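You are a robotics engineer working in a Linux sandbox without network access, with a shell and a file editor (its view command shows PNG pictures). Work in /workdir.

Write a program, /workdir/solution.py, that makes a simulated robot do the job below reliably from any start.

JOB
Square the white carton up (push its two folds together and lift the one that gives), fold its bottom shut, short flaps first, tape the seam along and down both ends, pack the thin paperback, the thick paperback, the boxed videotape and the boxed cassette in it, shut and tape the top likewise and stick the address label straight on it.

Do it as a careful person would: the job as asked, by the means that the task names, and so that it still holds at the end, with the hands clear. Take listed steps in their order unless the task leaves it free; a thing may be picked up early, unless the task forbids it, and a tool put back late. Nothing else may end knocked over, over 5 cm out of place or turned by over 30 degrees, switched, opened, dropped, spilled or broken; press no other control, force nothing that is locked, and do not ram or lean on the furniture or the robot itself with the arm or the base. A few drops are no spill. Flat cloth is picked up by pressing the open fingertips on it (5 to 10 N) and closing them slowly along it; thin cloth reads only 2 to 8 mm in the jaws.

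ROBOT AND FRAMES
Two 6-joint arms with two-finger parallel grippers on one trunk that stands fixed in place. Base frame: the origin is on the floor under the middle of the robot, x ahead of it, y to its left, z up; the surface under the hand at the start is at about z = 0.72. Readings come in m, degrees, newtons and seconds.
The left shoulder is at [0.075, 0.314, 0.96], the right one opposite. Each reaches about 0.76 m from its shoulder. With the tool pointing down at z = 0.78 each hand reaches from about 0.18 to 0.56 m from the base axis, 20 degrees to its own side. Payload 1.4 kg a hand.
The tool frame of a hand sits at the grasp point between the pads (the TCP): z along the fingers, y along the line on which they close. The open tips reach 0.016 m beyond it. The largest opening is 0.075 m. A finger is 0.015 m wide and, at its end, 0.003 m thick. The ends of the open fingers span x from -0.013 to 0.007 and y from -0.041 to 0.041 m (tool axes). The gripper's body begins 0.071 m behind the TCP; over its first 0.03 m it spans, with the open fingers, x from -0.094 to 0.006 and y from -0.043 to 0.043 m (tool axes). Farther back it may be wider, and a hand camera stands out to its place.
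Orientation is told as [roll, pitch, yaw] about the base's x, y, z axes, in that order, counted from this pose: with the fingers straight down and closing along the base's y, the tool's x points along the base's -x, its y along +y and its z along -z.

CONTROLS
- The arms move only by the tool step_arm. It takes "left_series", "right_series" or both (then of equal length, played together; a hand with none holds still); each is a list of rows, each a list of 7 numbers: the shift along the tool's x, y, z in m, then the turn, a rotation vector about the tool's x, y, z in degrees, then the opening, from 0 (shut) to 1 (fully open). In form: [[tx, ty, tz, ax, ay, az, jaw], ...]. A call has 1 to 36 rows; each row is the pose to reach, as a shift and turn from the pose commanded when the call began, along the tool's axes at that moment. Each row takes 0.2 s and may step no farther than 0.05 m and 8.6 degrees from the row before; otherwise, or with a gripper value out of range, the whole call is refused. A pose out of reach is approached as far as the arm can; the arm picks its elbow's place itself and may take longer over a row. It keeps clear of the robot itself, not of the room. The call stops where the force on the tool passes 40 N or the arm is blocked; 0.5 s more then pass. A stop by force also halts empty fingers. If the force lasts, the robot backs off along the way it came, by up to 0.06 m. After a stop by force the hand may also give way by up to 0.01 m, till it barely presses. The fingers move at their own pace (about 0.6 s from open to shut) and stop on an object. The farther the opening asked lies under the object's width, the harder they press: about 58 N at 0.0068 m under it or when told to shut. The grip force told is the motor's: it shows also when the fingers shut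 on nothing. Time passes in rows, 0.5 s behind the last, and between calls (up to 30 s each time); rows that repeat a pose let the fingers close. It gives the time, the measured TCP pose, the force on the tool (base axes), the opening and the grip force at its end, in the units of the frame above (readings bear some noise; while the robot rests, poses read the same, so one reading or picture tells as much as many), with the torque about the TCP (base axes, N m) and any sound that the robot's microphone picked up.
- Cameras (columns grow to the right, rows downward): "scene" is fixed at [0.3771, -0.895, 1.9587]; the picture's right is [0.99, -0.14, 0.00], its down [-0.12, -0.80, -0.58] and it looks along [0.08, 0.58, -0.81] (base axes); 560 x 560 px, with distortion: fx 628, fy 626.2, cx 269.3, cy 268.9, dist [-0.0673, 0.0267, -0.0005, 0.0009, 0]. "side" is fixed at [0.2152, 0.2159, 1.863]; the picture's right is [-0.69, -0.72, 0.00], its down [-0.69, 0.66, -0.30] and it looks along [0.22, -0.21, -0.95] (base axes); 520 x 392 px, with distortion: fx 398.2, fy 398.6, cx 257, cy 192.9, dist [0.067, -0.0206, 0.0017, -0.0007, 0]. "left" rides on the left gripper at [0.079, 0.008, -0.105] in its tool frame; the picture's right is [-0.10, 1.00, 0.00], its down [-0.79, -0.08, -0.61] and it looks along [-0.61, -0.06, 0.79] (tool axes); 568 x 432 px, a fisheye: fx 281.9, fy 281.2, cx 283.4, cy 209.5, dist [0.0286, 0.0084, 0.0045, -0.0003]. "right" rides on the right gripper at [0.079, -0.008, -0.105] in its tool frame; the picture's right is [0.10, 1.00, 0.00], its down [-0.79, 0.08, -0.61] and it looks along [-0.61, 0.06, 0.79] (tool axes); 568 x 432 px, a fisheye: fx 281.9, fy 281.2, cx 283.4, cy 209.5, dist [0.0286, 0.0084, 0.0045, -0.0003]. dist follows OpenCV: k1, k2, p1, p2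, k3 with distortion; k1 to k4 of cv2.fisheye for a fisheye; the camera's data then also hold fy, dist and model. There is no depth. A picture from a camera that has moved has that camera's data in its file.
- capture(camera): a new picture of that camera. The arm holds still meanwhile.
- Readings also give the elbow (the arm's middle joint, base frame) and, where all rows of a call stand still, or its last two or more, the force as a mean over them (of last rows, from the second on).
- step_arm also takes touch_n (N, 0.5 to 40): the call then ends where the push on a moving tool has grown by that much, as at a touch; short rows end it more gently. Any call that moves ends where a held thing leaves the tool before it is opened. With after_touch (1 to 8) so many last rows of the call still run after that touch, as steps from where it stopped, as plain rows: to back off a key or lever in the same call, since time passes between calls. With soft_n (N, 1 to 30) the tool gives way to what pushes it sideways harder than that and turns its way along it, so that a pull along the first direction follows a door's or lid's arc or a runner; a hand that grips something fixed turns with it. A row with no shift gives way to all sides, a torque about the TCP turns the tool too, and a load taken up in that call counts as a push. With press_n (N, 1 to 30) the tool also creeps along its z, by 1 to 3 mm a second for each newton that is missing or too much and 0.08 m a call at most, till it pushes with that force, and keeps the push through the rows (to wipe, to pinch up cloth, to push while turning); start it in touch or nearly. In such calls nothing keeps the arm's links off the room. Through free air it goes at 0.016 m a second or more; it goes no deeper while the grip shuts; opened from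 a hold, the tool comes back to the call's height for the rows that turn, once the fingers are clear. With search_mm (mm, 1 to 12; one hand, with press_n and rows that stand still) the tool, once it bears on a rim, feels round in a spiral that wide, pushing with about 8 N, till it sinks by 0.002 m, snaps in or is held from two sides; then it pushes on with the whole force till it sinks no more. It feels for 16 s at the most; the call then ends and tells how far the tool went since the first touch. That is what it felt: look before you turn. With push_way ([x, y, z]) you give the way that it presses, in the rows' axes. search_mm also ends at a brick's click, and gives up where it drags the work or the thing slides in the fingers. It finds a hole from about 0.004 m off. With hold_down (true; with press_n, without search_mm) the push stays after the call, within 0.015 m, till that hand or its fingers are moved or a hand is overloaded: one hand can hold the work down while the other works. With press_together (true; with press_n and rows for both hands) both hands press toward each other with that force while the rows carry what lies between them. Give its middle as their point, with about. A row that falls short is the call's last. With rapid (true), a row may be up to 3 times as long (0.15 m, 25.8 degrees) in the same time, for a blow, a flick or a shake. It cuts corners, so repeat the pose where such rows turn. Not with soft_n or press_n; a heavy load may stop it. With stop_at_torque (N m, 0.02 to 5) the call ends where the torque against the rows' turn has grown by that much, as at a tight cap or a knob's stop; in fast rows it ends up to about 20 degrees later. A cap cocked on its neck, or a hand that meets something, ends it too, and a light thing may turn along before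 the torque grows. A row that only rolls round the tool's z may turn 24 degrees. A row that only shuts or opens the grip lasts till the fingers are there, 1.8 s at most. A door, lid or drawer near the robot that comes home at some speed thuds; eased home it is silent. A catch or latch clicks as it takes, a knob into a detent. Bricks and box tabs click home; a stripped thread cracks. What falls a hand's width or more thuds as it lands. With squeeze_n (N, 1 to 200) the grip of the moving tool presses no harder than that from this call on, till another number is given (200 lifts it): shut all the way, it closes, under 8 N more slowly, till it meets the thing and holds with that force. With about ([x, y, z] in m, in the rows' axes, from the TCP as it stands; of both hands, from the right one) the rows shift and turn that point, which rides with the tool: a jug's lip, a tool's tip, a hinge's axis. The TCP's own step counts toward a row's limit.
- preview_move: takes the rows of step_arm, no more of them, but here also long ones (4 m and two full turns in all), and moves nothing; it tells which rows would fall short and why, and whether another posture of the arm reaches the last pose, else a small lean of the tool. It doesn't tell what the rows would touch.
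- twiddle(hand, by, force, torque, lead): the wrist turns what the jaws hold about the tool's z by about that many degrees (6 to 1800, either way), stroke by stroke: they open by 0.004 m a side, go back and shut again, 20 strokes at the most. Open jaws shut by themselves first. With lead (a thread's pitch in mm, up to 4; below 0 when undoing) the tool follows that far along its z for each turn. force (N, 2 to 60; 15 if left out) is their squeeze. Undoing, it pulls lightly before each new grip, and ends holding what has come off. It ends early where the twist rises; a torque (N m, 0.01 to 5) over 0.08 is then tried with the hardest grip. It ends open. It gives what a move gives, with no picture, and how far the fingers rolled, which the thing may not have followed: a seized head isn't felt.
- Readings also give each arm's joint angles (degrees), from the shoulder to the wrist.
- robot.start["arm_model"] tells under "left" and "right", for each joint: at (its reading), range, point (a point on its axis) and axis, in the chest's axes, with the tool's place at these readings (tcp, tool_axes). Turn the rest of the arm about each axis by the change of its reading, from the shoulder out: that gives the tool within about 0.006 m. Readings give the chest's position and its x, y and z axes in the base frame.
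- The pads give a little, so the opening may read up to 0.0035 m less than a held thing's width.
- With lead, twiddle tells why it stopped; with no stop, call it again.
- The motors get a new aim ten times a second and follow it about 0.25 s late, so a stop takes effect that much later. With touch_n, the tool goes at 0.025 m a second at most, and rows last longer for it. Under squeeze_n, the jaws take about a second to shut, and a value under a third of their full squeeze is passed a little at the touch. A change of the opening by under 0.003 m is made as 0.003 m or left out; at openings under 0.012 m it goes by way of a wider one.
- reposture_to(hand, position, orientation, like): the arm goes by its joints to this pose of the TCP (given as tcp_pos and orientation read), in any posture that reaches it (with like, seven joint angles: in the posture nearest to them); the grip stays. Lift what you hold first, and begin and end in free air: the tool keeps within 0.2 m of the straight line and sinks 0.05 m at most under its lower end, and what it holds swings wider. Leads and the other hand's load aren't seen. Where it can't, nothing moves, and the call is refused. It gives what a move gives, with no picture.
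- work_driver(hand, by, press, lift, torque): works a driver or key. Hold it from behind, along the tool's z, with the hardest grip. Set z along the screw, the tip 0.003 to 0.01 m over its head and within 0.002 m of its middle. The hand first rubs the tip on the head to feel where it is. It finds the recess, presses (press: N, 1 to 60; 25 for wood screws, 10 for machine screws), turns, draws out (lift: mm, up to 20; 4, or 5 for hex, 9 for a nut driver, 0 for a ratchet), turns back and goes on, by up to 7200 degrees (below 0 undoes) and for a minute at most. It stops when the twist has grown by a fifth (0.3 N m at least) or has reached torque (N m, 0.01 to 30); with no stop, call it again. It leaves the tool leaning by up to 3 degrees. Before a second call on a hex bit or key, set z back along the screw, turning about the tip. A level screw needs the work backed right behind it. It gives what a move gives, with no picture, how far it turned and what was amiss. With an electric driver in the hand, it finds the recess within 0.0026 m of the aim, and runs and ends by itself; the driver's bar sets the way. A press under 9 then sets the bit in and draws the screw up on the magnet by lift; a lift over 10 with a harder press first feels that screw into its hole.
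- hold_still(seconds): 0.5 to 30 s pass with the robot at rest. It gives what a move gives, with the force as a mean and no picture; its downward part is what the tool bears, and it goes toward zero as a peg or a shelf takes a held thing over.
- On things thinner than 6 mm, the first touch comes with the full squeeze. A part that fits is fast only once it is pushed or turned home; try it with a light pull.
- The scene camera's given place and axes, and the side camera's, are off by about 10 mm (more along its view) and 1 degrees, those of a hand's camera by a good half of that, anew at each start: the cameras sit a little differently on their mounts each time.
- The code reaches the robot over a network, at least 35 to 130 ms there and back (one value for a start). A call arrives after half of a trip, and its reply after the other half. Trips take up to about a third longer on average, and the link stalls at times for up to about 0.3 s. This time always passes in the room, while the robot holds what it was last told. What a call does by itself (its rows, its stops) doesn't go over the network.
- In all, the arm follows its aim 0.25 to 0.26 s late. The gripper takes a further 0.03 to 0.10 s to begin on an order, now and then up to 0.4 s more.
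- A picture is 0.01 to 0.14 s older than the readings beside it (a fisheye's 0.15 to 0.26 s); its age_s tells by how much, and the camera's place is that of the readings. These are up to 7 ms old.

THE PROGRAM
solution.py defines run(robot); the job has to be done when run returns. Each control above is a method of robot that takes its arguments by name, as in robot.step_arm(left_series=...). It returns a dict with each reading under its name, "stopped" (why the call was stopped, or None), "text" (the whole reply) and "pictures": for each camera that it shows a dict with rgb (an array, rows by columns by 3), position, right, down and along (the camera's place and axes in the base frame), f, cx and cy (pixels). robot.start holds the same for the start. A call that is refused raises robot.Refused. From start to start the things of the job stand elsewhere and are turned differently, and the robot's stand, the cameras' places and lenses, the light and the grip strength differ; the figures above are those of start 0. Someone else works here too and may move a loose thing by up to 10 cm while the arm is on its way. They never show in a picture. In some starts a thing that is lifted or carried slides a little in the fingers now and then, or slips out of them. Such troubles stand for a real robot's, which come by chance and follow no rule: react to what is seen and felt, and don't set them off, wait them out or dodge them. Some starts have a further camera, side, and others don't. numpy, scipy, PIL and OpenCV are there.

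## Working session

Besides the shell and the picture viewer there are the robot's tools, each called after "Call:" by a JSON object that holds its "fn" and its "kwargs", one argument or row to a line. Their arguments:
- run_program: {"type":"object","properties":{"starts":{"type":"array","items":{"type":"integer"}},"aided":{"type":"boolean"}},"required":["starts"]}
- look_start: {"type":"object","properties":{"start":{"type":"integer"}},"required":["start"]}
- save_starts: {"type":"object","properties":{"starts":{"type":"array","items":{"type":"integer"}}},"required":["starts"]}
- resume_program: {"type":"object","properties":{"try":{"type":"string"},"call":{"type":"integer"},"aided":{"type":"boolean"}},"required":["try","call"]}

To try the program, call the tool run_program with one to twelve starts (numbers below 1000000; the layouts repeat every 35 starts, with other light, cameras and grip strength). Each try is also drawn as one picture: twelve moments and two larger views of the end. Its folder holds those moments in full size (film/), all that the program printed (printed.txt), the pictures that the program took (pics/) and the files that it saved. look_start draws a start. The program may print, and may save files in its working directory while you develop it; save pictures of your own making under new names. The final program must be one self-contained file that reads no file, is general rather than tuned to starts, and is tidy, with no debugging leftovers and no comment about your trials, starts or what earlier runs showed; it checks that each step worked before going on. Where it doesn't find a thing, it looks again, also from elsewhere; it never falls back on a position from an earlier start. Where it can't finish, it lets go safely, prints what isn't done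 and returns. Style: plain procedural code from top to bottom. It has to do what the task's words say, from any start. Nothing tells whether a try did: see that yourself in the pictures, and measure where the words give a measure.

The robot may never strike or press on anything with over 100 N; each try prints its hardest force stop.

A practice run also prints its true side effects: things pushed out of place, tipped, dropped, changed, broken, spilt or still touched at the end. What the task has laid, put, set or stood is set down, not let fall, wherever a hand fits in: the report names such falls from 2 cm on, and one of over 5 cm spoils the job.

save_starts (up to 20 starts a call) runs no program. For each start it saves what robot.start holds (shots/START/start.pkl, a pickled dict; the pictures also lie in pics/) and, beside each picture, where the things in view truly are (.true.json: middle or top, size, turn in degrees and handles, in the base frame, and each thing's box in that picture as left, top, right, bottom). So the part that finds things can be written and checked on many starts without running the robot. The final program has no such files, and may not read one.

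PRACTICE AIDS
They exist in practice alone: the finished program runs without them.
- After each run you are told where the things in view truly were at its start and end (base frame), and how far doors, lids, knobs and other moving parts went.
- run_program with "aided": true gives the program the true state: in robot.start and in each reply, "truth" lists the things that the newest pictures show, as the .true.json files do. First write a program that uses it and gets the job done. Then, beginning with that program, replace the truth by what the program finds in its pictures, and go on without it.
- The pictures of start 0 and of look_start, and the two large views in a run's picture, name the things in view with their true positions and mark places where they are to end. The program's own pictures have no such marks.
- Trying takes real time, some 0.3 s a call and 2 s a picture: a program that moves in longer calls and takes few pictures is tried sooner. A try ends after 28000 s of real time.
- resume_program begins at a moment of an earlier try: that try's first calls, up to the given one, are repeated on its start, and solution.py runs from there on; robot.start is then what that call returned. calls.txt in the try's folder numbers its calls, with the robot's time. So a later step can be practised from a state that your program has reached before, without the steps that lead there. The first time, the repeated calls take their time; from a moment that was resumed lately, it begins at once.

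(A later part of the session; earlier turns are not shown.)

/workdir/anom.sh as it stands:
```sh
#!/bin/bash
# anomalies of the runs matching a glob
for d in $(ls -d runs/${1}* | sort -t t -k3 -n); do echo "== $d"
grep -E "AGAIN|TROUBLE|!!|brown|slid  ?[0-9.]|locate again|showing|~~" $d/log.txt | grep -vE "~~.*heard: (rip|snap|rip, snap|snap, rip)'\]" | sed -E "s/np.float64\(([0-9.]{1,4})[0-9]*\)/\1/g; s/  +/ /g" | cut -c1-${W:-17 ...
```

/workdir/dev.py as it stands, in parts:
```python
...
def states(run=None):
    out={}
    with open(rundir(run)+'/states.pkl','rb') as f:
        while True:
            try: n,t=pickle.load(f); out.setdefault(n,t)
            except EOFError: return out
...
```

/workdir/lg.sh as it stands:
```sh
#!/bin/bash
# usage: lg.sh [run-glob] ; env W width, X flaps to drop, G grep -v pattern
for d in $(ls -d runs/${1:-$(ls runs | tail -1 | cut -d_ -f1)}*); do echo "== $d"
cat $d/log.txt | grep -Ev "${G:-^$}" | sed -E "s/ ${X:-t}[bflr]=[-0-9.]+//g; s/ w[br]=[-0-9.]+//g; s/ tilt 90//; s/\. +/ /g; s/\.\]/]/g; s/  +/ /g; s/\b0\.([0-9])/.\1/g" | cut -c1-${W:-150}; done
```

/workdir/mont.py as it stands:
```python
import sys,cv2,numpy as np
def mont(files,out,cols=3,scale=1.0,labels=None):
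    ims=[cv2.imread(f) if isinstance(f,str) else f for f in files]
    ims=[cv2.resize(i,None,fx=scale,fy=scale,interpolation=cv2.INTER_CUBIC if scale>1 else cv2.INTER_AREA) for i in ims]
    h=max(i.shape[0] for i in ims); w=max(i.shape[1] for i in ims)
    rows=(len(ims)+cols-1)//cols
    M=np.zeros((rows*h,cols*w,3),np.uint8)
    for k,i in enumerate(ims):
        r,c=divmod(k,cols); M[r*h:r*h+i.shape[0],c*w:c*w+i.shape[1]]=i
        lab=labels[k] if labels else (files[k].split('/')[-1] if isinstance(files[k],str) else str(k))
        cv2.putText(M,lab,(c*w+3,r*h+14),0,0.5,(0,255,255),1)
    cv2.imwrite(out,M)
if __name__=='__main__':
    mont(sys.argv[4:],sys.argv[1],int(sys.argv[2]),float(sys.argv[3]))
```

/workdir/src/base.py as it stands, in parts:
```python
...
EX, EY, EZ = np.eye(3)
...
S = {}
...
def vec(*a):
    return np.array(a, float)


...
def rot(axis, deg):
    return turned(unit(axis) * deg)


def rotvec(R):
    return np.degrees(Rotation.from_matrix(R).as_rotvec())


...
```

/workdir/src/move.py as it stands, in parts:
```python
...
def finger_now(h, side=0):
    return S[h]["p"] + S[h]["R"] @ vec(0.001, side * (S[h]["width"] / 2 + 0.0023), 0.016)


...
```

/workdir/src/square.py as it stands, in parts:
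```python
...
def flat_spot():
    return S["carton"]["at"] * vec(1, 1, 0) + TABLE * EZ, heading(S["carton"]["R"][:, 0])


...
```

```bash
cd /workdir && sed -i "s/grep -E \"AGAIN|TROUBLE|!!|brown|slid  ?\[0-9.\]|locate again|showing|~~\"/grep -E \"AGAIN|TROUBLE|!!|brown|locate again|showing|~~\"/; s/(rip|snap|rip, snap|snap, rip)'\\\\\]\"/(rip|snap|, )*'|row 3 .left hand.: the held thing left\"/" anom.sh && sed -i 's/| cut -c1/| sed -E "s\/step_arm stopped in \/\/; s\/the force on the tool \/\/; s\/; the commanded.*\/\/" | cut -c1/' anom.sh && W=100 ./anom.sh 100; for s in 22 25 16; do W=140 ./lg.sh 100_start$s | sed -n '/mark find/,/mark square/p' | grep -v "find flat" | cut -c1-130 | head -40; done
```

```text
== runs/100_start16
 !! call 142 row 6 (left hand): passed its limit at 40 N (the readings are from after the stop)| !! call 143 row 3 (left hand): passed its limit at 48 N (the readings are from after the stop)| !! call 145 row 3 (left hand): passed its limit at 57 N (the readings are from after the stop)| !! call 146 row 3 (left hand): passed its limit at 50 N (the readings are from after the stop)| !! call 147 row 4 (left hand): passed its limit at 52 N (the readings are from after the stop)| brown [1.0, 1.0, 1.0]| brown [1.0, 1.0, 1.0]| showing 0.0|
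== runs/100_start17
 brown [1.0, 1.0, 1.0]| brown [1.0, 1.0, 1.0]| showing 0.0|
== runs/100_start18
 !! call 228 row 7 (right hand): the held thing left the tool| AGAIN the right hand lost what it held| brown [1.0, 1.0, 1.0]| brown [1.0, 1.0, 1.0]| showing 0.0|
== runs/100_start19
 brown [1.0, 1.0, 1.0]| brown [1.0, 1.0, 1.0]| showing 0.0|
== runs/100_start20
 brown [1.0, 1.0, 1.0]| brown [1.0, 1.0, 1.0]| showing 0.0|
== runs/100_start21
 brown [1.0, 1.0, 1.0]| brown [1.0, 1.0, 1.0]| showing 0.0|
== runs/100_start22
 !! call 61 row 2 (left hand): passed its limit at 40 N (the readings are from after the stop)| !! call 62 row 4 (left hand): passed its limit at 51 N (the readings are from after the stop)| !! call 63 row 4 (left hand): passed its limit at 52 N (the readings are from after the stop)| !! call 64 row 9 (right hand): passed its limit at 45 N (the readings are from after the stop)| !! call 66 row 3 (right hand): passed its limit at 61 N (the readings are from after the stop)| !! call 188 row 2 (left hand): passed its limit at 41 N (the readings are from after the stop)| !! call 293 row 2 (left hand): passed its limit at 42 N (the readings are from after the stop)| !! call 294 row 14 (left hand): passed its limit at 40 N (the readings are from after the stop)| !! call 295 row 5 (left hand): passed its limit at 47 N (the readings are from after the stop)| !! call 296 row 4 (left hand): passed its limit at 50 N (the readings are from after the stop)| !! call 297 row 4 (left hand): passed its limit at 54 N (the readings are from after the stop)| !! call 298 row 9 (right hand): passed its limit at 46 N (the readings are from after the stop)| !! call 300 row 3 (right hand): passed its limit at 54 N (the readings are from after the stop)| !! call 325 row 8 (left hand):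 passed its limit at 41 N (the readings are from after the stop)| !! call 326 row 3 (left hand): passed its limit at 47 N (the readings are from after the stop)| TROUBLE the carton is not squared up|
== runs/100_start23
 brown [1.0, 1.0, 1.0]| brown [1.0, 1.0, 1.0]| showing 0.0|
== runs/100_start24
 !! call 64 row 3 (left hand): passed its limit at 40 N (the readings are from after the stop)| !! call 65 row 5 (left hand): passed its limit at 47 N (the readings are from after the stop)| !! call 215 row 2 (left hand): passed its limit at 40 N (the readings are from after the stop)| brown [1.0, 1.0, 1.0]| brown [1.0, 1.0, 1.0]| showing 0.0|
== runs/100_start25
 !! call 202 row 3 (left hand): passed its limit at 40 N (the readings are from after the stop)| !! call 203 row 6 (left hand): passed its limit at 47 N (the readings are from after the stop)| !! call 204 row 5 (left hand): passed its limit at 40 N (the readings are from after the stop)| !! call 205 row 12 (right hand): passed its limit at 52 N (the readings are from after the stop)| !! call 207 row 4 (right hand): passed its limit at 53 N (the readings are from after the stop)| TROUBLE the carton is not squared up|
== runs/100_start26
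 brown [1.0, 1.0, 1.0]| brown [1.0, 1.0, 1.0]| showing 0.0|
== runs/100_start27
 brown [1.0, 1.0, 1.0]| brown [1.0, 1.0, 1.0]| showing 0.0|
#### mark find the things call 29 t 39.4
 room -.0269 [ .507 -.007 .72 ] -88.0
 slid to [ .3451 -.0072 .72 ] -88.6175
 room .0109 [ .3511 -.0042 .72 ] -86.8675
#### mark placed call 46 t 80.8
 T 40 t=98.3: C[.355, .029, .723] yaw -86.0 tilt 1; bb=0 bf=.1 bl=0 br=-0 wl=42.1
 span .3515
 !! call 61 step_arm stopped in row 2 (left hand): the force on the tool passed its limit at 40 N (the readings are from after the
 !! call 62 step_arm stopped in row 4 (left hand): the force on the tool passed its limit at 51 N (the readings are from after the
 !! call 63 step_arm stopped in row 4 (left hand): the force on the tool passed its limit at 52 N (the readings are from after the
 !! call 64 step_arm stopped in row 9 (right hand): the force on the tool passed its limit at 45 N (the readings are from after th
 !! call 66 step_arm stopped in row 3 (right hand): the force on the tool passed its limit at 61 N (the readings are from after th
 fit [ .3521 -.0614 .7979] -87.913 96.4139 .3046
 T after t=122.6: C[.354, .017, .722] yaw -88.0 tilt 0; bb=0 bl=0 br=-0 wl=38.9
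 room -.0442 [.2871 .1058 .72 ] -89.6175
 room -.0279 [ .3271 -.0112 .72 ] -97.8675
 room -.0176 [ .3351 -.0092 .72 ] -97.1175
 slid to [ .3451 -.0072 .72 ] -88.6175
 room -.0061 [ .3451 -.0042 .72 ] -83.3675
 slid to [ .3452 -.0029 .72 ] -88.4456
 room .0102 [ .3512 -.0039 .72 ] -87.1956
#### mark placed call 139 t 196.3
 room -.0035 [ .3352 -.0039 .72 ] -92.6956
 slid to [ .3521 -.0039 .72 ] -86.5675
 room .0003 [ .3711 -.0049 .72 ] -85.0675
#### mark placed call 170 t 233.7
 !! call 188 step_arm stopped in row 2 (left hand): the force on the tool passed its limit at 41 N (the readings are from after th
 T 40 t=261.2: C[.367, .007, .727] yaw -90.0 tilt 2; bf=.3 bl=-0 br=.3 wl=58.6
 span .3172
 room -.009 [ .3631 -.0199 .72 ] -90.0675
 room -.0118 [ .3651 -.0179 .72 ] -90.0675
 slid to [ .3493 -.0032 .72 ] -87.4364
 room .0013 [ .3583 -.0002 .72 ] -81.4364
#### mark placed call 226 t 304.3
 room .0076 [ .3553 -.0112 .72 ] -86.6864
#### mark placed call 238 t 316.2
 room .006 [ .3613 -.0122 .72 ] -86.1864
#### mark placed call 250 t 328.0
 room .0048 [ .3463 -.0112 .72 ] -86.4364
#### mark placed call 262 t 339.7
#### mark find the things call 29 t 40.8
 room -.0161 [ .371 -.101 .72 ] -92.25
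 slid to [ .4445 -.0927 .72 ] -75.4613
 room -.0053 [ .4625 -.0847 .72 ] -74.9613
 slid to [ .4389 -.0928 .72 ] -77.0857
 room -.0026 [ .4259 -.0938 .72 ] -76.0857
#### mark placed call 63 t 107.9
 T 40 t=131.8: C[.421, -.012, .722] yaw -76.0 tilt 0; bf=.1 bl=0 wl=2
 span .2713
 room -.0115 [ .4209 -.0808 .72 ] -76.3357
 slid to [ .4445 -.0927 .72 ] -75.4613
 room -.0022 [ .4505 -.0917 .72 ] -75.4613
#### mark placed call 104 t 166.0
 T 40 t=189.1: C[.446, -.006, .722] yaw -75.0 tilt 0; bf=.1 bl=0 wl=2
 span .2634
 room -.0146 [ .4485 -.0697 .72 ] -73.4613
 slid to [ .4445 -.0927 .72 ] -75.4613
 room -.0032 [ .4515 -.0897 .72 ] -77.4613
#### mark placed call 144 t 224.1
 T 40 t=248.2: C[.445, -.005, .722] yaw -78.0 tilt 0; bf=.1 bl=0 wl=2
 span .2677
 room -.0123 [ .4415 -.0727 .72 ] -78.4613
 slid to [ .4445 -.0927 .72 ] -75.4613
 room -.0007 [ .4495 -.0897 .72 ] -74.9613
#### mark placed call 185 t 283.1
 T 40 t=305.2: C[.463, -.05, .723] yaw -75.0 tilt 1; bb=0 bf=.1 bl=0 wl=38.4
 span .3562
 !! call 202 step_arm stopped in row 3 (left hand): the force on the tool passed its limit at 40 N (the readings are from after th
 !! call 203 step_arm stopped in row 6 (left hand): the force on the tool passed its limit at 47 N (the readings are from after th
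 !! call 204 step_arm stopped in row 5 (left hand): the force on the tool passed its limit at 40 N (the readings are from after th
 !! call 205 step_arm stopped in row 12 (right hand): the force on the tool passed its limit at 52 N (the readings are from after 
 !! call 207 step_arm stopped in row 4 (right hand): the force on the tool passed its limit at 53 N (the readings are from after t
 fit [ .4575 -.1012 .7985] -74.4031 77.2259 .3059
 T after t=331.9: C[.466, -.061, .722] yaw -74.0 tilt 0; bb=0 bf=.1 bl=0 br=0 wl=38.7
 TROUBLE the carton is not squared up
#### mark find the things call 29 t 38.9
 room -.0218 [.395 .009 .72 ] -78.25
 slid to [ .4151 -.0155 .72 ] -61.51
 room .0085 [ .4171 -.0075 .72 ] -63.26
#### mark placed call 46 t 77.4
 T 40 t=98.9: C[.382, .086, .722] yaw -64.0 tilt 0; bf=.1 bl=0 br=-.1 wl=2
 span .2635
 room -.0169 [.3881 .0255 .72 ] -63.76
 slid to [ .4151 -.0155 .72 ] -61.51
 room .0089 [ .4281 -.0145 .72 ] -64.76
#### mark placed call 87 t 132.2
 T 40 t=153.8: C[.397, .079, .722] yaw -66.0 tilt 0; bf=.1 bl=0 br=-0 wl=2
 span .2673
 room -.0142 [.4051 .0215 .72 ] -67.26
 slid to [ .4151 -.0155 .72 ] -61.51
 room .0088 [ .4251 -.0135 .72 ] -62.51
#### mark placed call 128 t 185.9
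 !! call 142 step_arm stopped in row 6 (left hand): the force on the tool passed its limit at 40 N (the readings are from after th
 !! call 143 step_arm stopped in row 3 (left hand): the force on the tool passed its limit at 48 N (the readings are from after th
 T 40 t=207.9: C[.432, .018, .724] yaw -64.0 tilt 1; bb=.1 bf=.1 bl=0 br=0 wl=34.5
 span .3416
 !! call 145 step_arm stopped in row 3 (left hand): the force on the tool passed its limit at 57 N (the readings are from after th
 !! call 146 step_arm stopped in row 3 (left hand): the force on the tool passed its limit at 50 N (the readings are from after th
 !! call 147 step_arm stopped in row 4 (left hand): the force on the tool passed its limit at 52 N (the readings are from after th
 fit [ .4581 -.0677 .7984] -63.9751 84.5899 .2943
 T after t=236.4: C[.434, .008, .722] yaw -65.0 tilt 0; bb=.1 bf=.2 bl=0 br=0 wl=18.1
 room -.025 [ .4791 -.0415 .72 ] -64.51
 room -.0247 [ .4811 -.0435 .72 ] -65.01
 room -.025 [ .4791 -.0425 .72 ] -64.51
 room -.0043 [ .4821 -.0435 .72 ] -64.76
 room -.004 [ .4831 -.0435 .72 ] -65.01
#### mark placed call 211 t 306.1
 room -.0249 [ .4791 -.0385 .72 ] -64.51
 room -.0045 [ .4811 -.0425 .72 ] -64.51
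#### mark placed call 235 t 340.3
 T 40 t=377.6: C[.44, -.028, .748] yaw -58.0 tilt 14; bb=.1 br=0 wl=48.6
 span .3285
 fit [ .487 -.1279 .7976] -57.7381 87.634 .9
 T after t=408.9: C[.5, -.13, .722] yaw -58.0 tilt 0; bb=.1 bf=.2 bl=0 br=0 wl=88
#### mark square the carton up call 271 t 408.9
```

```bash
cd /workdir && cat > sq.py <<'E'
exec(open('/workdir/dev.py').read())
def trace(run,lo,hi):
    T=states(run); print('==',run)
    for n in range(lo,hi+1):
        if n not in T: continue
        S.clear(); S.update(T[n]); at,yaw=flat_spot(); R=rot(EZ,yaw); out=f"{n}"
        if n==lo: print('at',at,yaw)
        if n>lo and T[n]['last']['time']==T[n-1]['last']['time']: continue
        for h,side in (('left',-1),('right',1)):
            m=S[h]; aim=m['aim'][0]+m['aim'][1]@vec(0.001,side*(m['jaw']*0.0375+0.0023),0.016)
            f=lambda v:' '.join(f"{x:.0f}" for x in v)
            out+=f" | {f(1000*(finger_now(h,side)-at)@R)} o{1000*(finger_now(h,-side)-at)[2]:.0f} aim {f(1000*(aim-at)@R)} r {f(rotvec(m['R']@m['aim'][1].T)@R)} F {f(m['force']@R)} w{1000*m['width']:.0f}"
        print(out,'STOP' if S['last']['stopped'] else '')
    print('q',np.round(S['left']['q']),np.round(S['right']['q']))
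if __name__=='__main__':
    for a in sys.argv[1:]:
        run,lo,hi=a.split(':'); trace(run,int(lo),int(hi))
E
python3 sq.py 100_start22:52:64 100_start25:69:80 100_start25:191:204 100_start16:52:63 100_start16:134:146
```

```text
== 100_start22
at [ 0.3511 -0.0042  0.72  ] -86.86748520951633
52 | -194 1 53 o50 aim -193 -0 53 r 0 1 -0 F 0 -0 2 w6 | 197 -6 57 o49 aim 193 0 58 r -1 -1 1 F 0 0 2 w15 
53 | -194 -2 9 o6 aim -193 -0 9 r -0 1 -0 F -0 -1 3 w6 | 195 2 15 o7 aim 193 0 14 r -0 -0 0 F 0 -1 3 w15 
54 | -194 -2 7 o3 aim -193 -0 7 r -0 1 -0 F 0 -1 3 w6 | 195 1 14 o6 aim 193 0 12 r -0 -0 0 F -0 -1 3 w15 
55 | -194 -2 5 o2 aim -193 -0 5 r -0 1 -0 F 0 1 3 w6 | 195 0 11 o3 aim 193 0 10 r -0 -0 0 F 0 0 3 w15 
56 | -195 -2 4 o1 aim -193 -0 3 r -0 0 -0 F -1 -1 6 w6 | 195 -1 8 o0 aim 193 0 8 r -0 -0 0 F -0 -2 5 w15 
57 | -193 -3 4 o1 aim -193 -0 1 r -0 -0 -0 F -4 -4 14 w6 | 194 -1 8 o0 aim 193 0 6 r -0 -0 0 F 1 -2 9 w15 
58 | -177 -3 4 o1 aim -167 -6 6 r 1 3 -0 F -6 -3 5 w6 | 194 -1 8 o0 aim 193 0 6 r -0 0 0 F 2 -2 9 w15 
59 | -177 -4 3 o0 aim -148 -4 16 r 1 9 1 F -11 3 2 w5 | 196 -0 7 o-1 aim 175 -8 15 r 2 -6 -0 F 11 1 8 w14 
60 | -149 -7 3 o-1 aim -111 3 24 r -2 11 1 F -15 -5 8 w6 | 188 4 100 o92 aim 168 -8 111 r 3 -6 -1 F 8 1 1 w15 
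61 | -140 -4 5 o1 aim -140 -4 5 r 0 0 0 F 1 2 -1 w5 | 189 -1 105 o97 aim 189 -1 105 r 0 0 0 F 4 1 4 w15 STOP
62 | -140 -6 3 o-0 aim -140 -6 3 r 0 0 0 F -2 -0 9 w6 | 191 1 110 o102 aim 191 1 110 r 0 0 0 F 2 0 1 w15 STOP
63 | -139 -6 3 o-0 aim -139 -6 3 r 0 0 0 F -1 -1 5 w6 | 197 4 108 o100 aim 196 4 108 r 0 0 0 F 1 1 1 w15 STOP
64 | -140 -5 3 o0 aim -140 -5 3 r 0 0 0 F -3 -1 3 w6 | 98 -10 151 o144 aim 98 -10 151 r 0 0 0 F 5 -2 16 w15 STOP
q [ 23.  29. 137.  -6.  83.  29.] [ 24.  10. 120.  30.  77.  24.]
== 100_start25
at [ 0.4259 -0.0938  0.72  ] -76.08568400657089
69 | -195 -1 54 o50 aim -193 -0 53 r 0 1 -0 F -1 -1 2 w6 | 195 2 58 o50 aim 193 0 58 r 0 -1 -0 F -3 -7 1 w15 
70 | -193 1 14 o11 aim -193 -0 9 r 1 0 -1 F -3 -4 11 w6 | 194 1 19 o11 aim 193 0 14 r -0 -0 -0 F -1 -3 2 w15 
71 | -192 3 13 o10 aim -193 -0 7 r 1 0 -0 F -4 -7 15 w6 | 194 2 18 o9 aim 193 0 12 r -0 -0 -0 F -0 0 2 w15 
72 | -190 6 13 o10 aim -193 -0 5 r 2 0 -0 F -4 -7 18 w6 | 194 1 14 o6 aim 193 0 10 r -0 -0 -0 F -3 -6 2 w15 
73 | -190 7 13 o10 aim -193 -0 5 r 2 -0 -0 F -4 -7 18 w6 | 195 1 11 o3 aim 193 0 8 r -0 -0 -0 F -5 -6 3 w15 
74 | -190 8 13 o10 aim -193 -0 5 r 2 -0 -0 F -3 -7 18 w6 | 195 2 11 o3 aim 193 0 6 r -0 -0 -0 F -0 2 3 w15 
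75 | -190 8 13 o9 aim -193 -0 5 r 2 -0 -0 F -3 -5 16 w6 | 194 2 10 o2 aim 193 0 4 r -0 -0 -0 F 0 -1 5 w15 
76 | -189 9 13 o9 aim -193 -0 5 r 2 -0 -0 F -3 -5 16 w6 | 194 2 10 o2 aim 193 0 2 r 0 -0 -0 F -3 -5 9 w15 
77 | -167 6 16 o12 aim -165 3 15 r 1 1 -0 F -0 -0 3 w6 | 194 2 10 o2 aim 193 0 2 r 0 -0 -0 F -2 -4 9 w15 
78 | -146 8 27 o22 aim -142 7 29 r 0 1 -0 F -2 -1 1 w6 | 177 3 13 o4 aim 169 1 16 r 1 -2 1 F -2 -3 2 w15 
79 | -105 7 38 o32 aim -105 9 38 r -0 -1 -0 F -4 -4 3 w6 | 157 4 108 o98 aim 161 2 112 r -0 1 -1 F 1 2 -3 w15 
80 | -169 5 16 o12 aim -176 2 13 r -0 -1 0 F 1 -0 -0 w6 | 189 3 15 o6 aim 194 2 10 r -0 1 -1 F -4 -7 2 w15 
q [ 24.  37. 118.   5.  79.  42.] [ -7.  68.  58.  64.  66. -22.]
== 100_start25
at [ 0.4495 -0.0897  0.72  ] -74.96129094641032
191 | -193 -2 57 o53 aim -193 0 53 r -0 0 -0 F -2 -1 2 w6 | 193 2 59 o51 aim 193 -0 58 r 0 -1 -0 F -3 -8 -0 w15 
192 | -192 -1 11 o7 aim -193 0 9 r -0 0 -0 F -2 -1 1 w6 | 192 -3 16 o8 aim 193 -0 14 r -1 -0 -0 F -4 -6 2 w15 
193 | -192 -1 9 o5 aim -193 0 7 r -0 0 -0 F -2 -1 3 w6 | 192 -3 14 o5 aim 193 -0 12 r -1 -0 -0 F -4 -6 2 w15 
194 | -193 -1 7 o4 aim -193 0 5 r -0 0 -0 F -1 -1 2 w6 | 192 -2 12 o4 aim 193 -0 10 r -1 -0 -0 F -3 -6 2 w15 
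195 | -192 -1 6 o2 aim -193 0 3 r -0 0 -0 F -3 -2 6 w6 | 192 -3 10 o2 aim 193 -0 8 r -1 -0 -0 F -3 -7 2 w15 
196 | -193 -1 6 o2 aim -193 0 1 r -0 0 -0 F -2 -1 11 w6 | 193 -2 10 o1 aim 193 -0 6 r -1 -0 -0 F -4 -7 3 w15 
197 | -193 -1 6 o2 aim -193 0 1 r -0 0 -0 F -1 -1 10 w6 | 192 -2 10 o2 aim 193 -0 4 r -1 0 -0 F -2 -7 6 w15 
198 | -193 -1 6 o2 aim -193 0 1 r -0 0 -0 F -2 -0 10 w6 | 192 -1 10 o2 aim 193 -0 2 r -0 1 -1 F -1 -6 9 w15 
199 | -180 -2 5 o2 aim -168 -3 8 r 1 3 -0 F -9 -3 8 w6 | 191 -1 10 o2 aim 193 -0 2 r -0 1 -1 F -2 -5 8 w15 
200 | -182 -3 4 o1 aim -143 0 23 r 0 10 1 F -10 -1 2 w5 | 191 -3 10 o2 aim 165 -5 16 r 1 -6 1 F 13 4 5 w14 
201 | -155 -6 3 o-0 aim -104 6 34 r -2 13 1 F -15 -4 4 w5 | 189 5 96 o88 aim 158 -5 112 r 3 -8 2 F 9 2 -0 w14 
202 | -143 -4 6 o2 aim -143 -4 6 r 0 0 0 F -0 4 1 w5 | 188 4 108 o100 aim 187 4 108 r 0 0 0 F 3 -0 2 w15 STOP
203 | -143 -4 4 o1 aim -143 -4 4 r 0 0 0 F -4 1 10 w6 | 192 7 113 o106 aim 192 7 113 r 0 0 0 F 1 -1 1 w15 STOP
204 | -135 -7 5 o2 aim -135 -7 5 r 0 0 0 F -2 0 3 w6 | 203 10 110 o103 aim 203 10 110 r 0 0 0 F 3 3 1 w15 STOP
q [ 32.  41. 111.   7.  91.  50.] [ -6.  56.  56.  66.  68. -21.]
== 100_start16
at [ 0.4171 -0.0075  0.72  ] -63.2600453895634
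52 | -193 -3 54 o51 aim -193 0 53 r -0 0 -1 F -2 -1 3 w6 | 195 -0 59 o51 aim 193 -0 58 r -0 -1 -0 F -3 -5 2 w15 
53 | -195 -3 10 o7 aim -193 0 9 r -0 0 -1 F 1 -1 3 w6 | 192 -2 17 o9 aim 193 -0 14 r -0 -1 0 F -1 -0 2 w15 
54 | -195 -4 7 o4 aim -193 0 7 r -0 0 -1 F -2 -2 6 w6 | 194 -1 14 o6 aim 193 -0 12 r -0 -1 -0 F -5 -9 2 w15 
55 | -194 -3 8 o4 aim -193 0 5 r -1 0 -1 F -4 -4 13 w6 | 194 -1 13 o4 aim 193 -0 10 r -0 -0 -0 F -3 -5 2 w15 
56 | -194 -3 8 o4 aim -193 0 5 r -1 0 -1 F -5 -4 16 w6 | 194 -1 11 o3 aim 193 -0 8 r -0 -0 -0 F -4 -7 1 w15 
57 | -194 -3 8 o4 aim -193 0 5 r -1 0 -1 F -5 -3 16 w6 | 194 -1 10 o1 aim 193 -0 6 r -1 -0 -0 F -3 -6 2 w15 
58 | -194 -3 8 o4 aim -193 0 5 r -1 0 -1 F -5 -4 16 w6 | 193 -1 10 o1 aim 193 -0 4 r -0 -0 -0 F 1 2 2 w15 
59 | -194 -3 8 o4 aim -193 0 5 r -1 0 -1 F -4 -3 15 w6 | 194 -1 9 o1 aim 193 -0 2 r -0 -0 -0 F -3 -9 7 w15 
60 | -175 0 10 o7 aim -165 -1 12 r 0 2 -0 F -10 -1 17 w6 | 193 0 10 o1 aim 193 -0 2 r -0 0 -0 F -3 -8 6 w15 
61 | -177 -0 10 o7 aim -140 5 27 r -0 9 0 F -15 -2 12 w5 | 192 -1 9 o1 aim 167 -5 14 r 2 -6 1 F 11 2 4 w15 
62 | -99 8 39 o33 aim -101 8 36 r 0 -1 -0 F -2 -2 3 w6 | 155 -5 107 o97 aim 159 -4 111 r -0 1 -1 F 1 2 -3 w15 
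63 | -159 5 18 o14 aim -176 -1 8 r 0 -5 0 F 4 0 2 w6 | 189 -2 11 o3 aim 194 -1 9 r -0 1 -0 F -5 -8 2 w15 
q [ 20.  24. 147. -20.  86.  51.] [  5.  70.  55.  58.  63. -20.]
== 100_start16
at [ 0.4251 -0.0135  0.72  ] -62.5100453895634
134 | -193 -0 56 o52 aim -193 0 54 r -0 -0 -1 F -0 -1 3 w8 | 194 -2 60 o50 aim 193 -0 59 r -0 -1 0 F -4 -7 0 w18 
135 | -194 -1 11 o6 aim -193 0 10 r -0 -0 -1 F -0 0 2 w8 | 194 -1 18 o8 aim 193 -0 15 r -0 -1 0 F -0 1 1 w18 
136 | -194 -2 9 o4 aim -193 0 8 r -0 -0 -1 F -0 -1 3 w8 | 193 -0 17 o8 aim 193 -0 13 r 0 -1 1 F -0 0 2 w18 
137 | -194 -2 8 o4 aim -193 0 6 r -1 -0 -1 F -5 -2 17 w8 | 194 -1 15 o5 aim 193 -0 11 r -0 -1 0 F -1 -1 2 w18 
138 | -194 -2 8 o4 aim -193 0 6 r -1 -0 -1 F -5 -3 16 w8 | 194 -2 12 o3 aim 193 -0 9 r -0 -1 0 F -1 -0 1 w18 
139 | -194 -2 8 o4 aim -193 0 6 r -1 -0 -1 F -5 -2 16 w8 | 193 -2 10 o1 aim 193 -0 7 r -0 -1 0 F -1 -4 3 w18 
140 | -194 -2 8 o4 aim -193 0 6 r -1 -0 -1 F -5 -3 16 w8 | 193 -2 10 o1 aim 193 -0 5 r -0 -0 0 F -1 -3 4 w18 
141 | -194 -2 8 o4 aim -193 0 6 r -1 -0 -1 F -5 -2 16 w8 | 191 -1 10 o1 aim 193 -0 3 r -0 0 -0 F -1 -8 8 w18 
142 | -192 -4 7 o3 aim -193 -4 7 r 0 0 0 F -3 1 11 w8 | 192 -1 10 o1 aim 192 -1 10 r 0 0 0 F 0 -1 3 w18 STOP
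143 | -192 -4 7 o4 aim -192 -4 7 r 0 0 0 F -6 1 10 w8 | 177 -1 13 o3 aim 178 -1 13 r 0 0 0 F -3 -7 2 w18 STOP
144 | -147 -3 9 o4 aim -102 8 37 r -1 11 1 F -12 -2 2 w7 | 183 4 98 o88 aim 156 -8 111 r 3 -7 0 F 8 1 0 w19 
145 | -138 -5 8 o4 aim -138 -5 8 r 0 0 0 F -2 2 7 w8 | 183 1 116 o107 aim 183 1 116 r 0 0 0 F 2 -1 2 w18 STOP
146 | -138 -4 8 o3 aim -138 -4 8 r 0 0 0 F -3 0 11 w8 | 190 3 112 o103 aim 190 3 112 r 0 0 0 F -1 -4 0 w18 STOP
q [ 26.  29. 139. -14.  90.  56.] [  4.  54.  60.  59.  62. -18.]
```

```bash
cd /workdir && cat src/square.py
```

```text
# ---------------------------------------------------------------- squaring the carton up

FOLD = 0.187
BITE_LEAN = 25
BITES = [(0.0034, 0.0084), (0.0026, 0.0074), (0.004, 0.0094), (0.0034, 0.0084)]


def fold_axes(yaw, lean, pitch):
    return rot(EZ, yaw + 90) @ rot(EX, lean) @ rot(EY, -pitch) @ DOWN


def fold_ways(at, yaw, pitches, heights=BITES[0]):
    """Each hand leans one fingertip on the table beside its fold, which puts the other at the height of the crease."""
    d, floor, ways = rot(EZ, yaw) @ EX, vec(at[0], at[1], TABLE), []
    for side, lean, pitch, height in zip((-1, 1), (20, BITE_LEAN), pitches, heights):
        across = height / sind(lean)
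        ways.append(finger(floor + side * (FOLD + 0.006 + across * cosd(lean)) * d, fold_axes(yaw, side * lean, pitch),
                           (across - 0.0046) / 0.075, -side))
    return ways


def flat_rim(at, yaw):
    corners = np.c_[oblong(0, 0, 0.374, 0.276), np.full(4, TABLE + 0.004)] @ rot(EZ, yaw).T + vec(at[0], at[1], 0)
    return np.vstack([line(a, b, 9, 0)[1:] for a, b in zip(corners, np.roll(corners, 1, 0))])


def room_to_square(at, yaw):
    """How much room there is to square the carton up at a place, and the best pitch for each hand."""
    d, floor = rot(EZ, yaw) @ EX, vec(at[0], at[1], TABLE)
    least = min(gap(flat_rim(at, yaw), obstacles("table", "carton")) + 0.008, at[0] - FOLD * abs(d[0]) - 0.07 * abs(d[1]) - S["edge"])
    pitches = []
    for k, h in enumerate(HANDS):
        options = []
        for pitch in (0, 8, 16):
            later = (finger(floor - 0.045 * d, fold_axes(yaw, -34, pitch), 0, -1),
                     finger(floor + 0.17 * d + 0.15 * EZ, fold_axes(yaw, BITE_LEAN, pitch), 0.2, 1))[k]
            options.append((min(ease(h, [fold_ways(at, yaw, (pitch, pitch))[k], later], "table", "carton"), 0.02) - pitch * 2e-4, pitch))
            if options[-1][0] > 0.0165:
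                break
        least = min(least, max(options)[0])
        pitches.append(max(options)[1])
    return least, pitches


def flat_spot():
    return S["carton"]["at"] * vec(1, 1, 0) + TABLE * EZ, heading(S["carton"]["R"][:, 0])


def place_to_square():
    """The roomiest place near by to which the flat carton can slide."""
    (at, yaw), things = flat_spot(), obstacles("table", "carton")
    now, clear = vec(at[0], at[1], yaw), min(gap(flat_rim(at, yaw), things), 0.005)

    def merit(x):
        graze = min(gap(flat_rim(y[:2], y[2]), things) for y in np.linspace(now, x, 8)[1:]) - clear
        return min(room_to_square(x[:2], x[2])[0], 0.014) + 1.5 * min(graze, 0) - 0.02 * np.linalg.norm(x[:2] - at[:2]) - 4e-5 * abs(x[2] - yaw)
    lane = (S["rack"][0][1] + S["board"][0][1]) / 2
    starts = [(x, lane + y, w) for x in (0.38, 0.43, 0.48) for y in (0, 0.025, 0.05) for w in range(-120, -59, 15)]
    x = search(merit, [now] + starts, (0.02, 0.02, 8), 200)[0]
    return vec(x[0], x[1], TABLE), x[2]


def flat_has_moved():
    if not has_moved("flat carton", flat_spot(), pictures(*HANDS)):
        return False
    find_flat(*flat_spot())
    return True


def find_flat(at, yaw):
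    aside(*HANDS)
    put_carton(lying(*spot_of("flat carton", pictures(*HANDS), at, 0.15, yaw, 60), 2))


def slide_flat(to):
    """Drags the flat carton toward a place with a fingertip of each hand pressed on it."""
    at, yaw = flat_spot()
    part = min(1.0, 55 / (abs(to[1] - yaw) + 1e-6))
    to, turn = at + part * (to[0] - at), part * (to[1] - yaw)
    paths = {}
    for h, side in zip(HANDS, (1, -1)):
        def ways(x):
            return [finger(at + t * (to - at) + rot(EZ, (t - 0.5) * turn) @ vec(x[0], side * x[1], 0.01),
                           rot(EZ, heading(at + side * 0.1 * EY - S[h]["shoulder"])) @ rot(EY, -x[2]) @ DOWN, 0.0) for t in np.linspace(0, 1, 5)]
        paths[h] = ways(max(((0, y, tilt) for tilt in (15, 25, 35) for y in (0.1, 0.085)),
                            key=lambda x: min(ease(h, ways(x), "table", "carton"), 0.02)))
        travel(h, moved(paths[h][0], 0.05 * EZ))
    if flat_has_moved():
        return
    drag = {h: 3 * (path[-1][0] - path[0][0]) / (np.linalg.norm(path[-1][0] - path[0][0]) + 0.003) - 4 * EZ for h, path in paths.items()}
    go(**{h: [moved(path[0], 0.01 * EZ), leaning(h, path[0], -4 * EZ)] for h, path in paths.items()}, step=0.015, rest=1)
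    goals = {h: finger_now(h) + path[-1][0] - path[0][0] for h, path in paths.items()}
    go(**{h: [leaning(h, way, drag[h]) for way in path[1:]] for h, path in paths.items()}, step=0.012, rest=1)
    for _ in range(2):
        lack = {h: (goals[h] - finger_now(h)) * vec(1, 1, 0) for h in HANDS}
        go(**{h: (S[h]["aim"][0] + np.clip(lack[h], -0.015, 0.015),) for h in HANDS}, step=0.008, rest=1)
    go(**{h: [(S[h]["p"], S[h]["R"]), (S[h]["p"] + 0.05 * EZ,)] for h in HANDS}, step=0.02)
    log("   slid to", to, yaw + turn)
    find_flat(to, yaw + turn)


def feel_table(**ways):
    """Lowers the hands to way points in short steps, each till it bears on the table."""
    go(**{h: [moved(way, 0.015 * EZ), moved(way, 0.006 * EZ)] for h, way in ways.items()}, step=0.012, rest=1)
    for z in np.arange(4, -9, -2) / 1000:
        go(**{h: moved(way, z * EZ) for h, way in ways.items()})
        ways = {h: way for h, way in ways.items() if z > 0.003 or S[h]["force"][2] < 6.5}
        if not ways:
            return


def push_folds(at, yaw, pitches, heights):
    """Pushes the folds together and lifts the one that gives till the carton is past square; gives its middle if it opened."""
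    d = rot(EZ, yaw) @ EX
    left, right = fold_ways(at, yaw, pitches, heights)
    feel_table(left=left, right=right)
    rising, staying = finger_now("right", 1), finger_now("left", -1)
    staying = (rising - 0.37 * d) * vec(1, 1, 0) + staying[2] * EZ

    def folds(shear, lift=0.002):
        shift = 0.14 * (1 - cosd(min(shear, 90))) * d
        return staying + shift, rising + shift + WIDE * (cosd(shear) - 1) * d + (WIDE * (sind(shear) - sind(2)) + lift) * EZ

    def left_at(p, force, lean=20):
        return leaning("left", finger(p, fold_axes(yaw, -lean, pitches[0]), left[2], -1), force)

    def right_at(p, force, lean=BITE_LEAN):
        return leaning("right", finger(p, fold_axes(yaw, lean, pitches[1]), right[2], 1), force, p)

    def squeeze(*steps):
        pairs = [(folds(shear, lift), push, np.interp(shear, (25, 92), (20, 34))) for shear, push, lift in steps]
        go(left=[left_at(a, push * unit(c - a), lean) for (a, c), push, lean in pairs],
           right=[right_at(c, push * unit(a - c)) for (a, c), push, _ in pairs], step=0.02, turn=5)
    span = lambda: np.linalg.norm(finger_now("left", -1) - finger_now("right", 1))
    go(left=[left_at(p + 0.0015 * EZ, 0 * d) for p in (finger_now("left", -1), staying)] + [left_at(staying, 5 * d - 5 * EZ)], step=0.008, rest=1)
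    go(left=left_at(staying, 11 * d - 4 * EZ), right=right_at(rising, -8 * d - 3 * EZ), step=0.02, turn=5)
    squeeze(*[(2, push, 0.02) for push in (12, 14, 17, 20, 23)], (8, 25, 0.012), (15, 21, 0.005), (25, 14, 0.002), (40, 10, 0.002))
    tt("40"); log("   span", span())
    if not 0.325 < span() < 0.362:
        squeeze((20, 10, 0), (2, 8, 0), (2, 0, 0))
        go(left=[moved(left, 0.01 * EZ), moved(left, 0.06 * EZ)], right=[moved(right, 0.01 * EZ), moved(right, 0.06 * EZ)])
        return None
    squeeze(*[(shear, 8, 0.002) for shear in (50, 60, 70, 80, 92)])
    a, c = folds(92)
    go(left=left_at(a, 0 * d, 34), right=right_at(c, -4 * d - 10 * EZ), step=0.01)
    go(left=[left_at(a - 0.03 * d + 0.02 * EZ, 0 * d, 30), left_at(a - 0.06 * d + 0.21 * EZ, 0 * d)])
    go(right=[right_at(folds(shear)[1], -4 * sind(shear) * d - 10 * EZ, 22 - (shear - 90) * 0.2) for shear in range(100, 141, 10)], step=0.02)
    note(S["robot"].hold_still(seconds=10))
    go(right=[right_at(folds(shear)[1], 0 * d, 12) for shear in range(135, 70, -10)], step=0.02)
    go(right=moved(S["right"]["aim"] + (None,), 0.02 * d + 0.06 * EZ))
    return staying + 0.25 * d


def square_up():
    slides = 0
    for heights in BITES:
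        for _ in range(7):
            at, yaw = flat_spot()
            room, pitches = room_to_square(at, yaw)
            log("   room", room, at, yaw)
            if room < 0.008 - 0.002 * slides:
                to = place_to_square()
                if room_to_square(*to)[0] > room + 0.003:
                    slide_flat(to)
                    slides += 1
                    continue
            mark("placed")
            for h, way in zip(HANDS, fold_ways(at, yaw, pitches, heights)):
                travel(h, moved(way, 0.05 * EZ))
            if not flat_has_moved():
                break
        centre = push_folds(*flat_spot(), pitches, heights)
        if centre is not None:
            aside(*HANDS)
            c = best_fit(pictures(*HANDS), [lying(centre, yaw, 88)], shear=15)
            log("   fit", c["at"], heading(c["R"][:, 0]), c["shear"], c["seen"]); tt("after")
            if c["seen"] > 0.6 and abs(c["shear"] - 90) < 20:
                return put_carton(c)
        find_flat(at, yaw)
    raise Trouble("the carton is not squared up")
```

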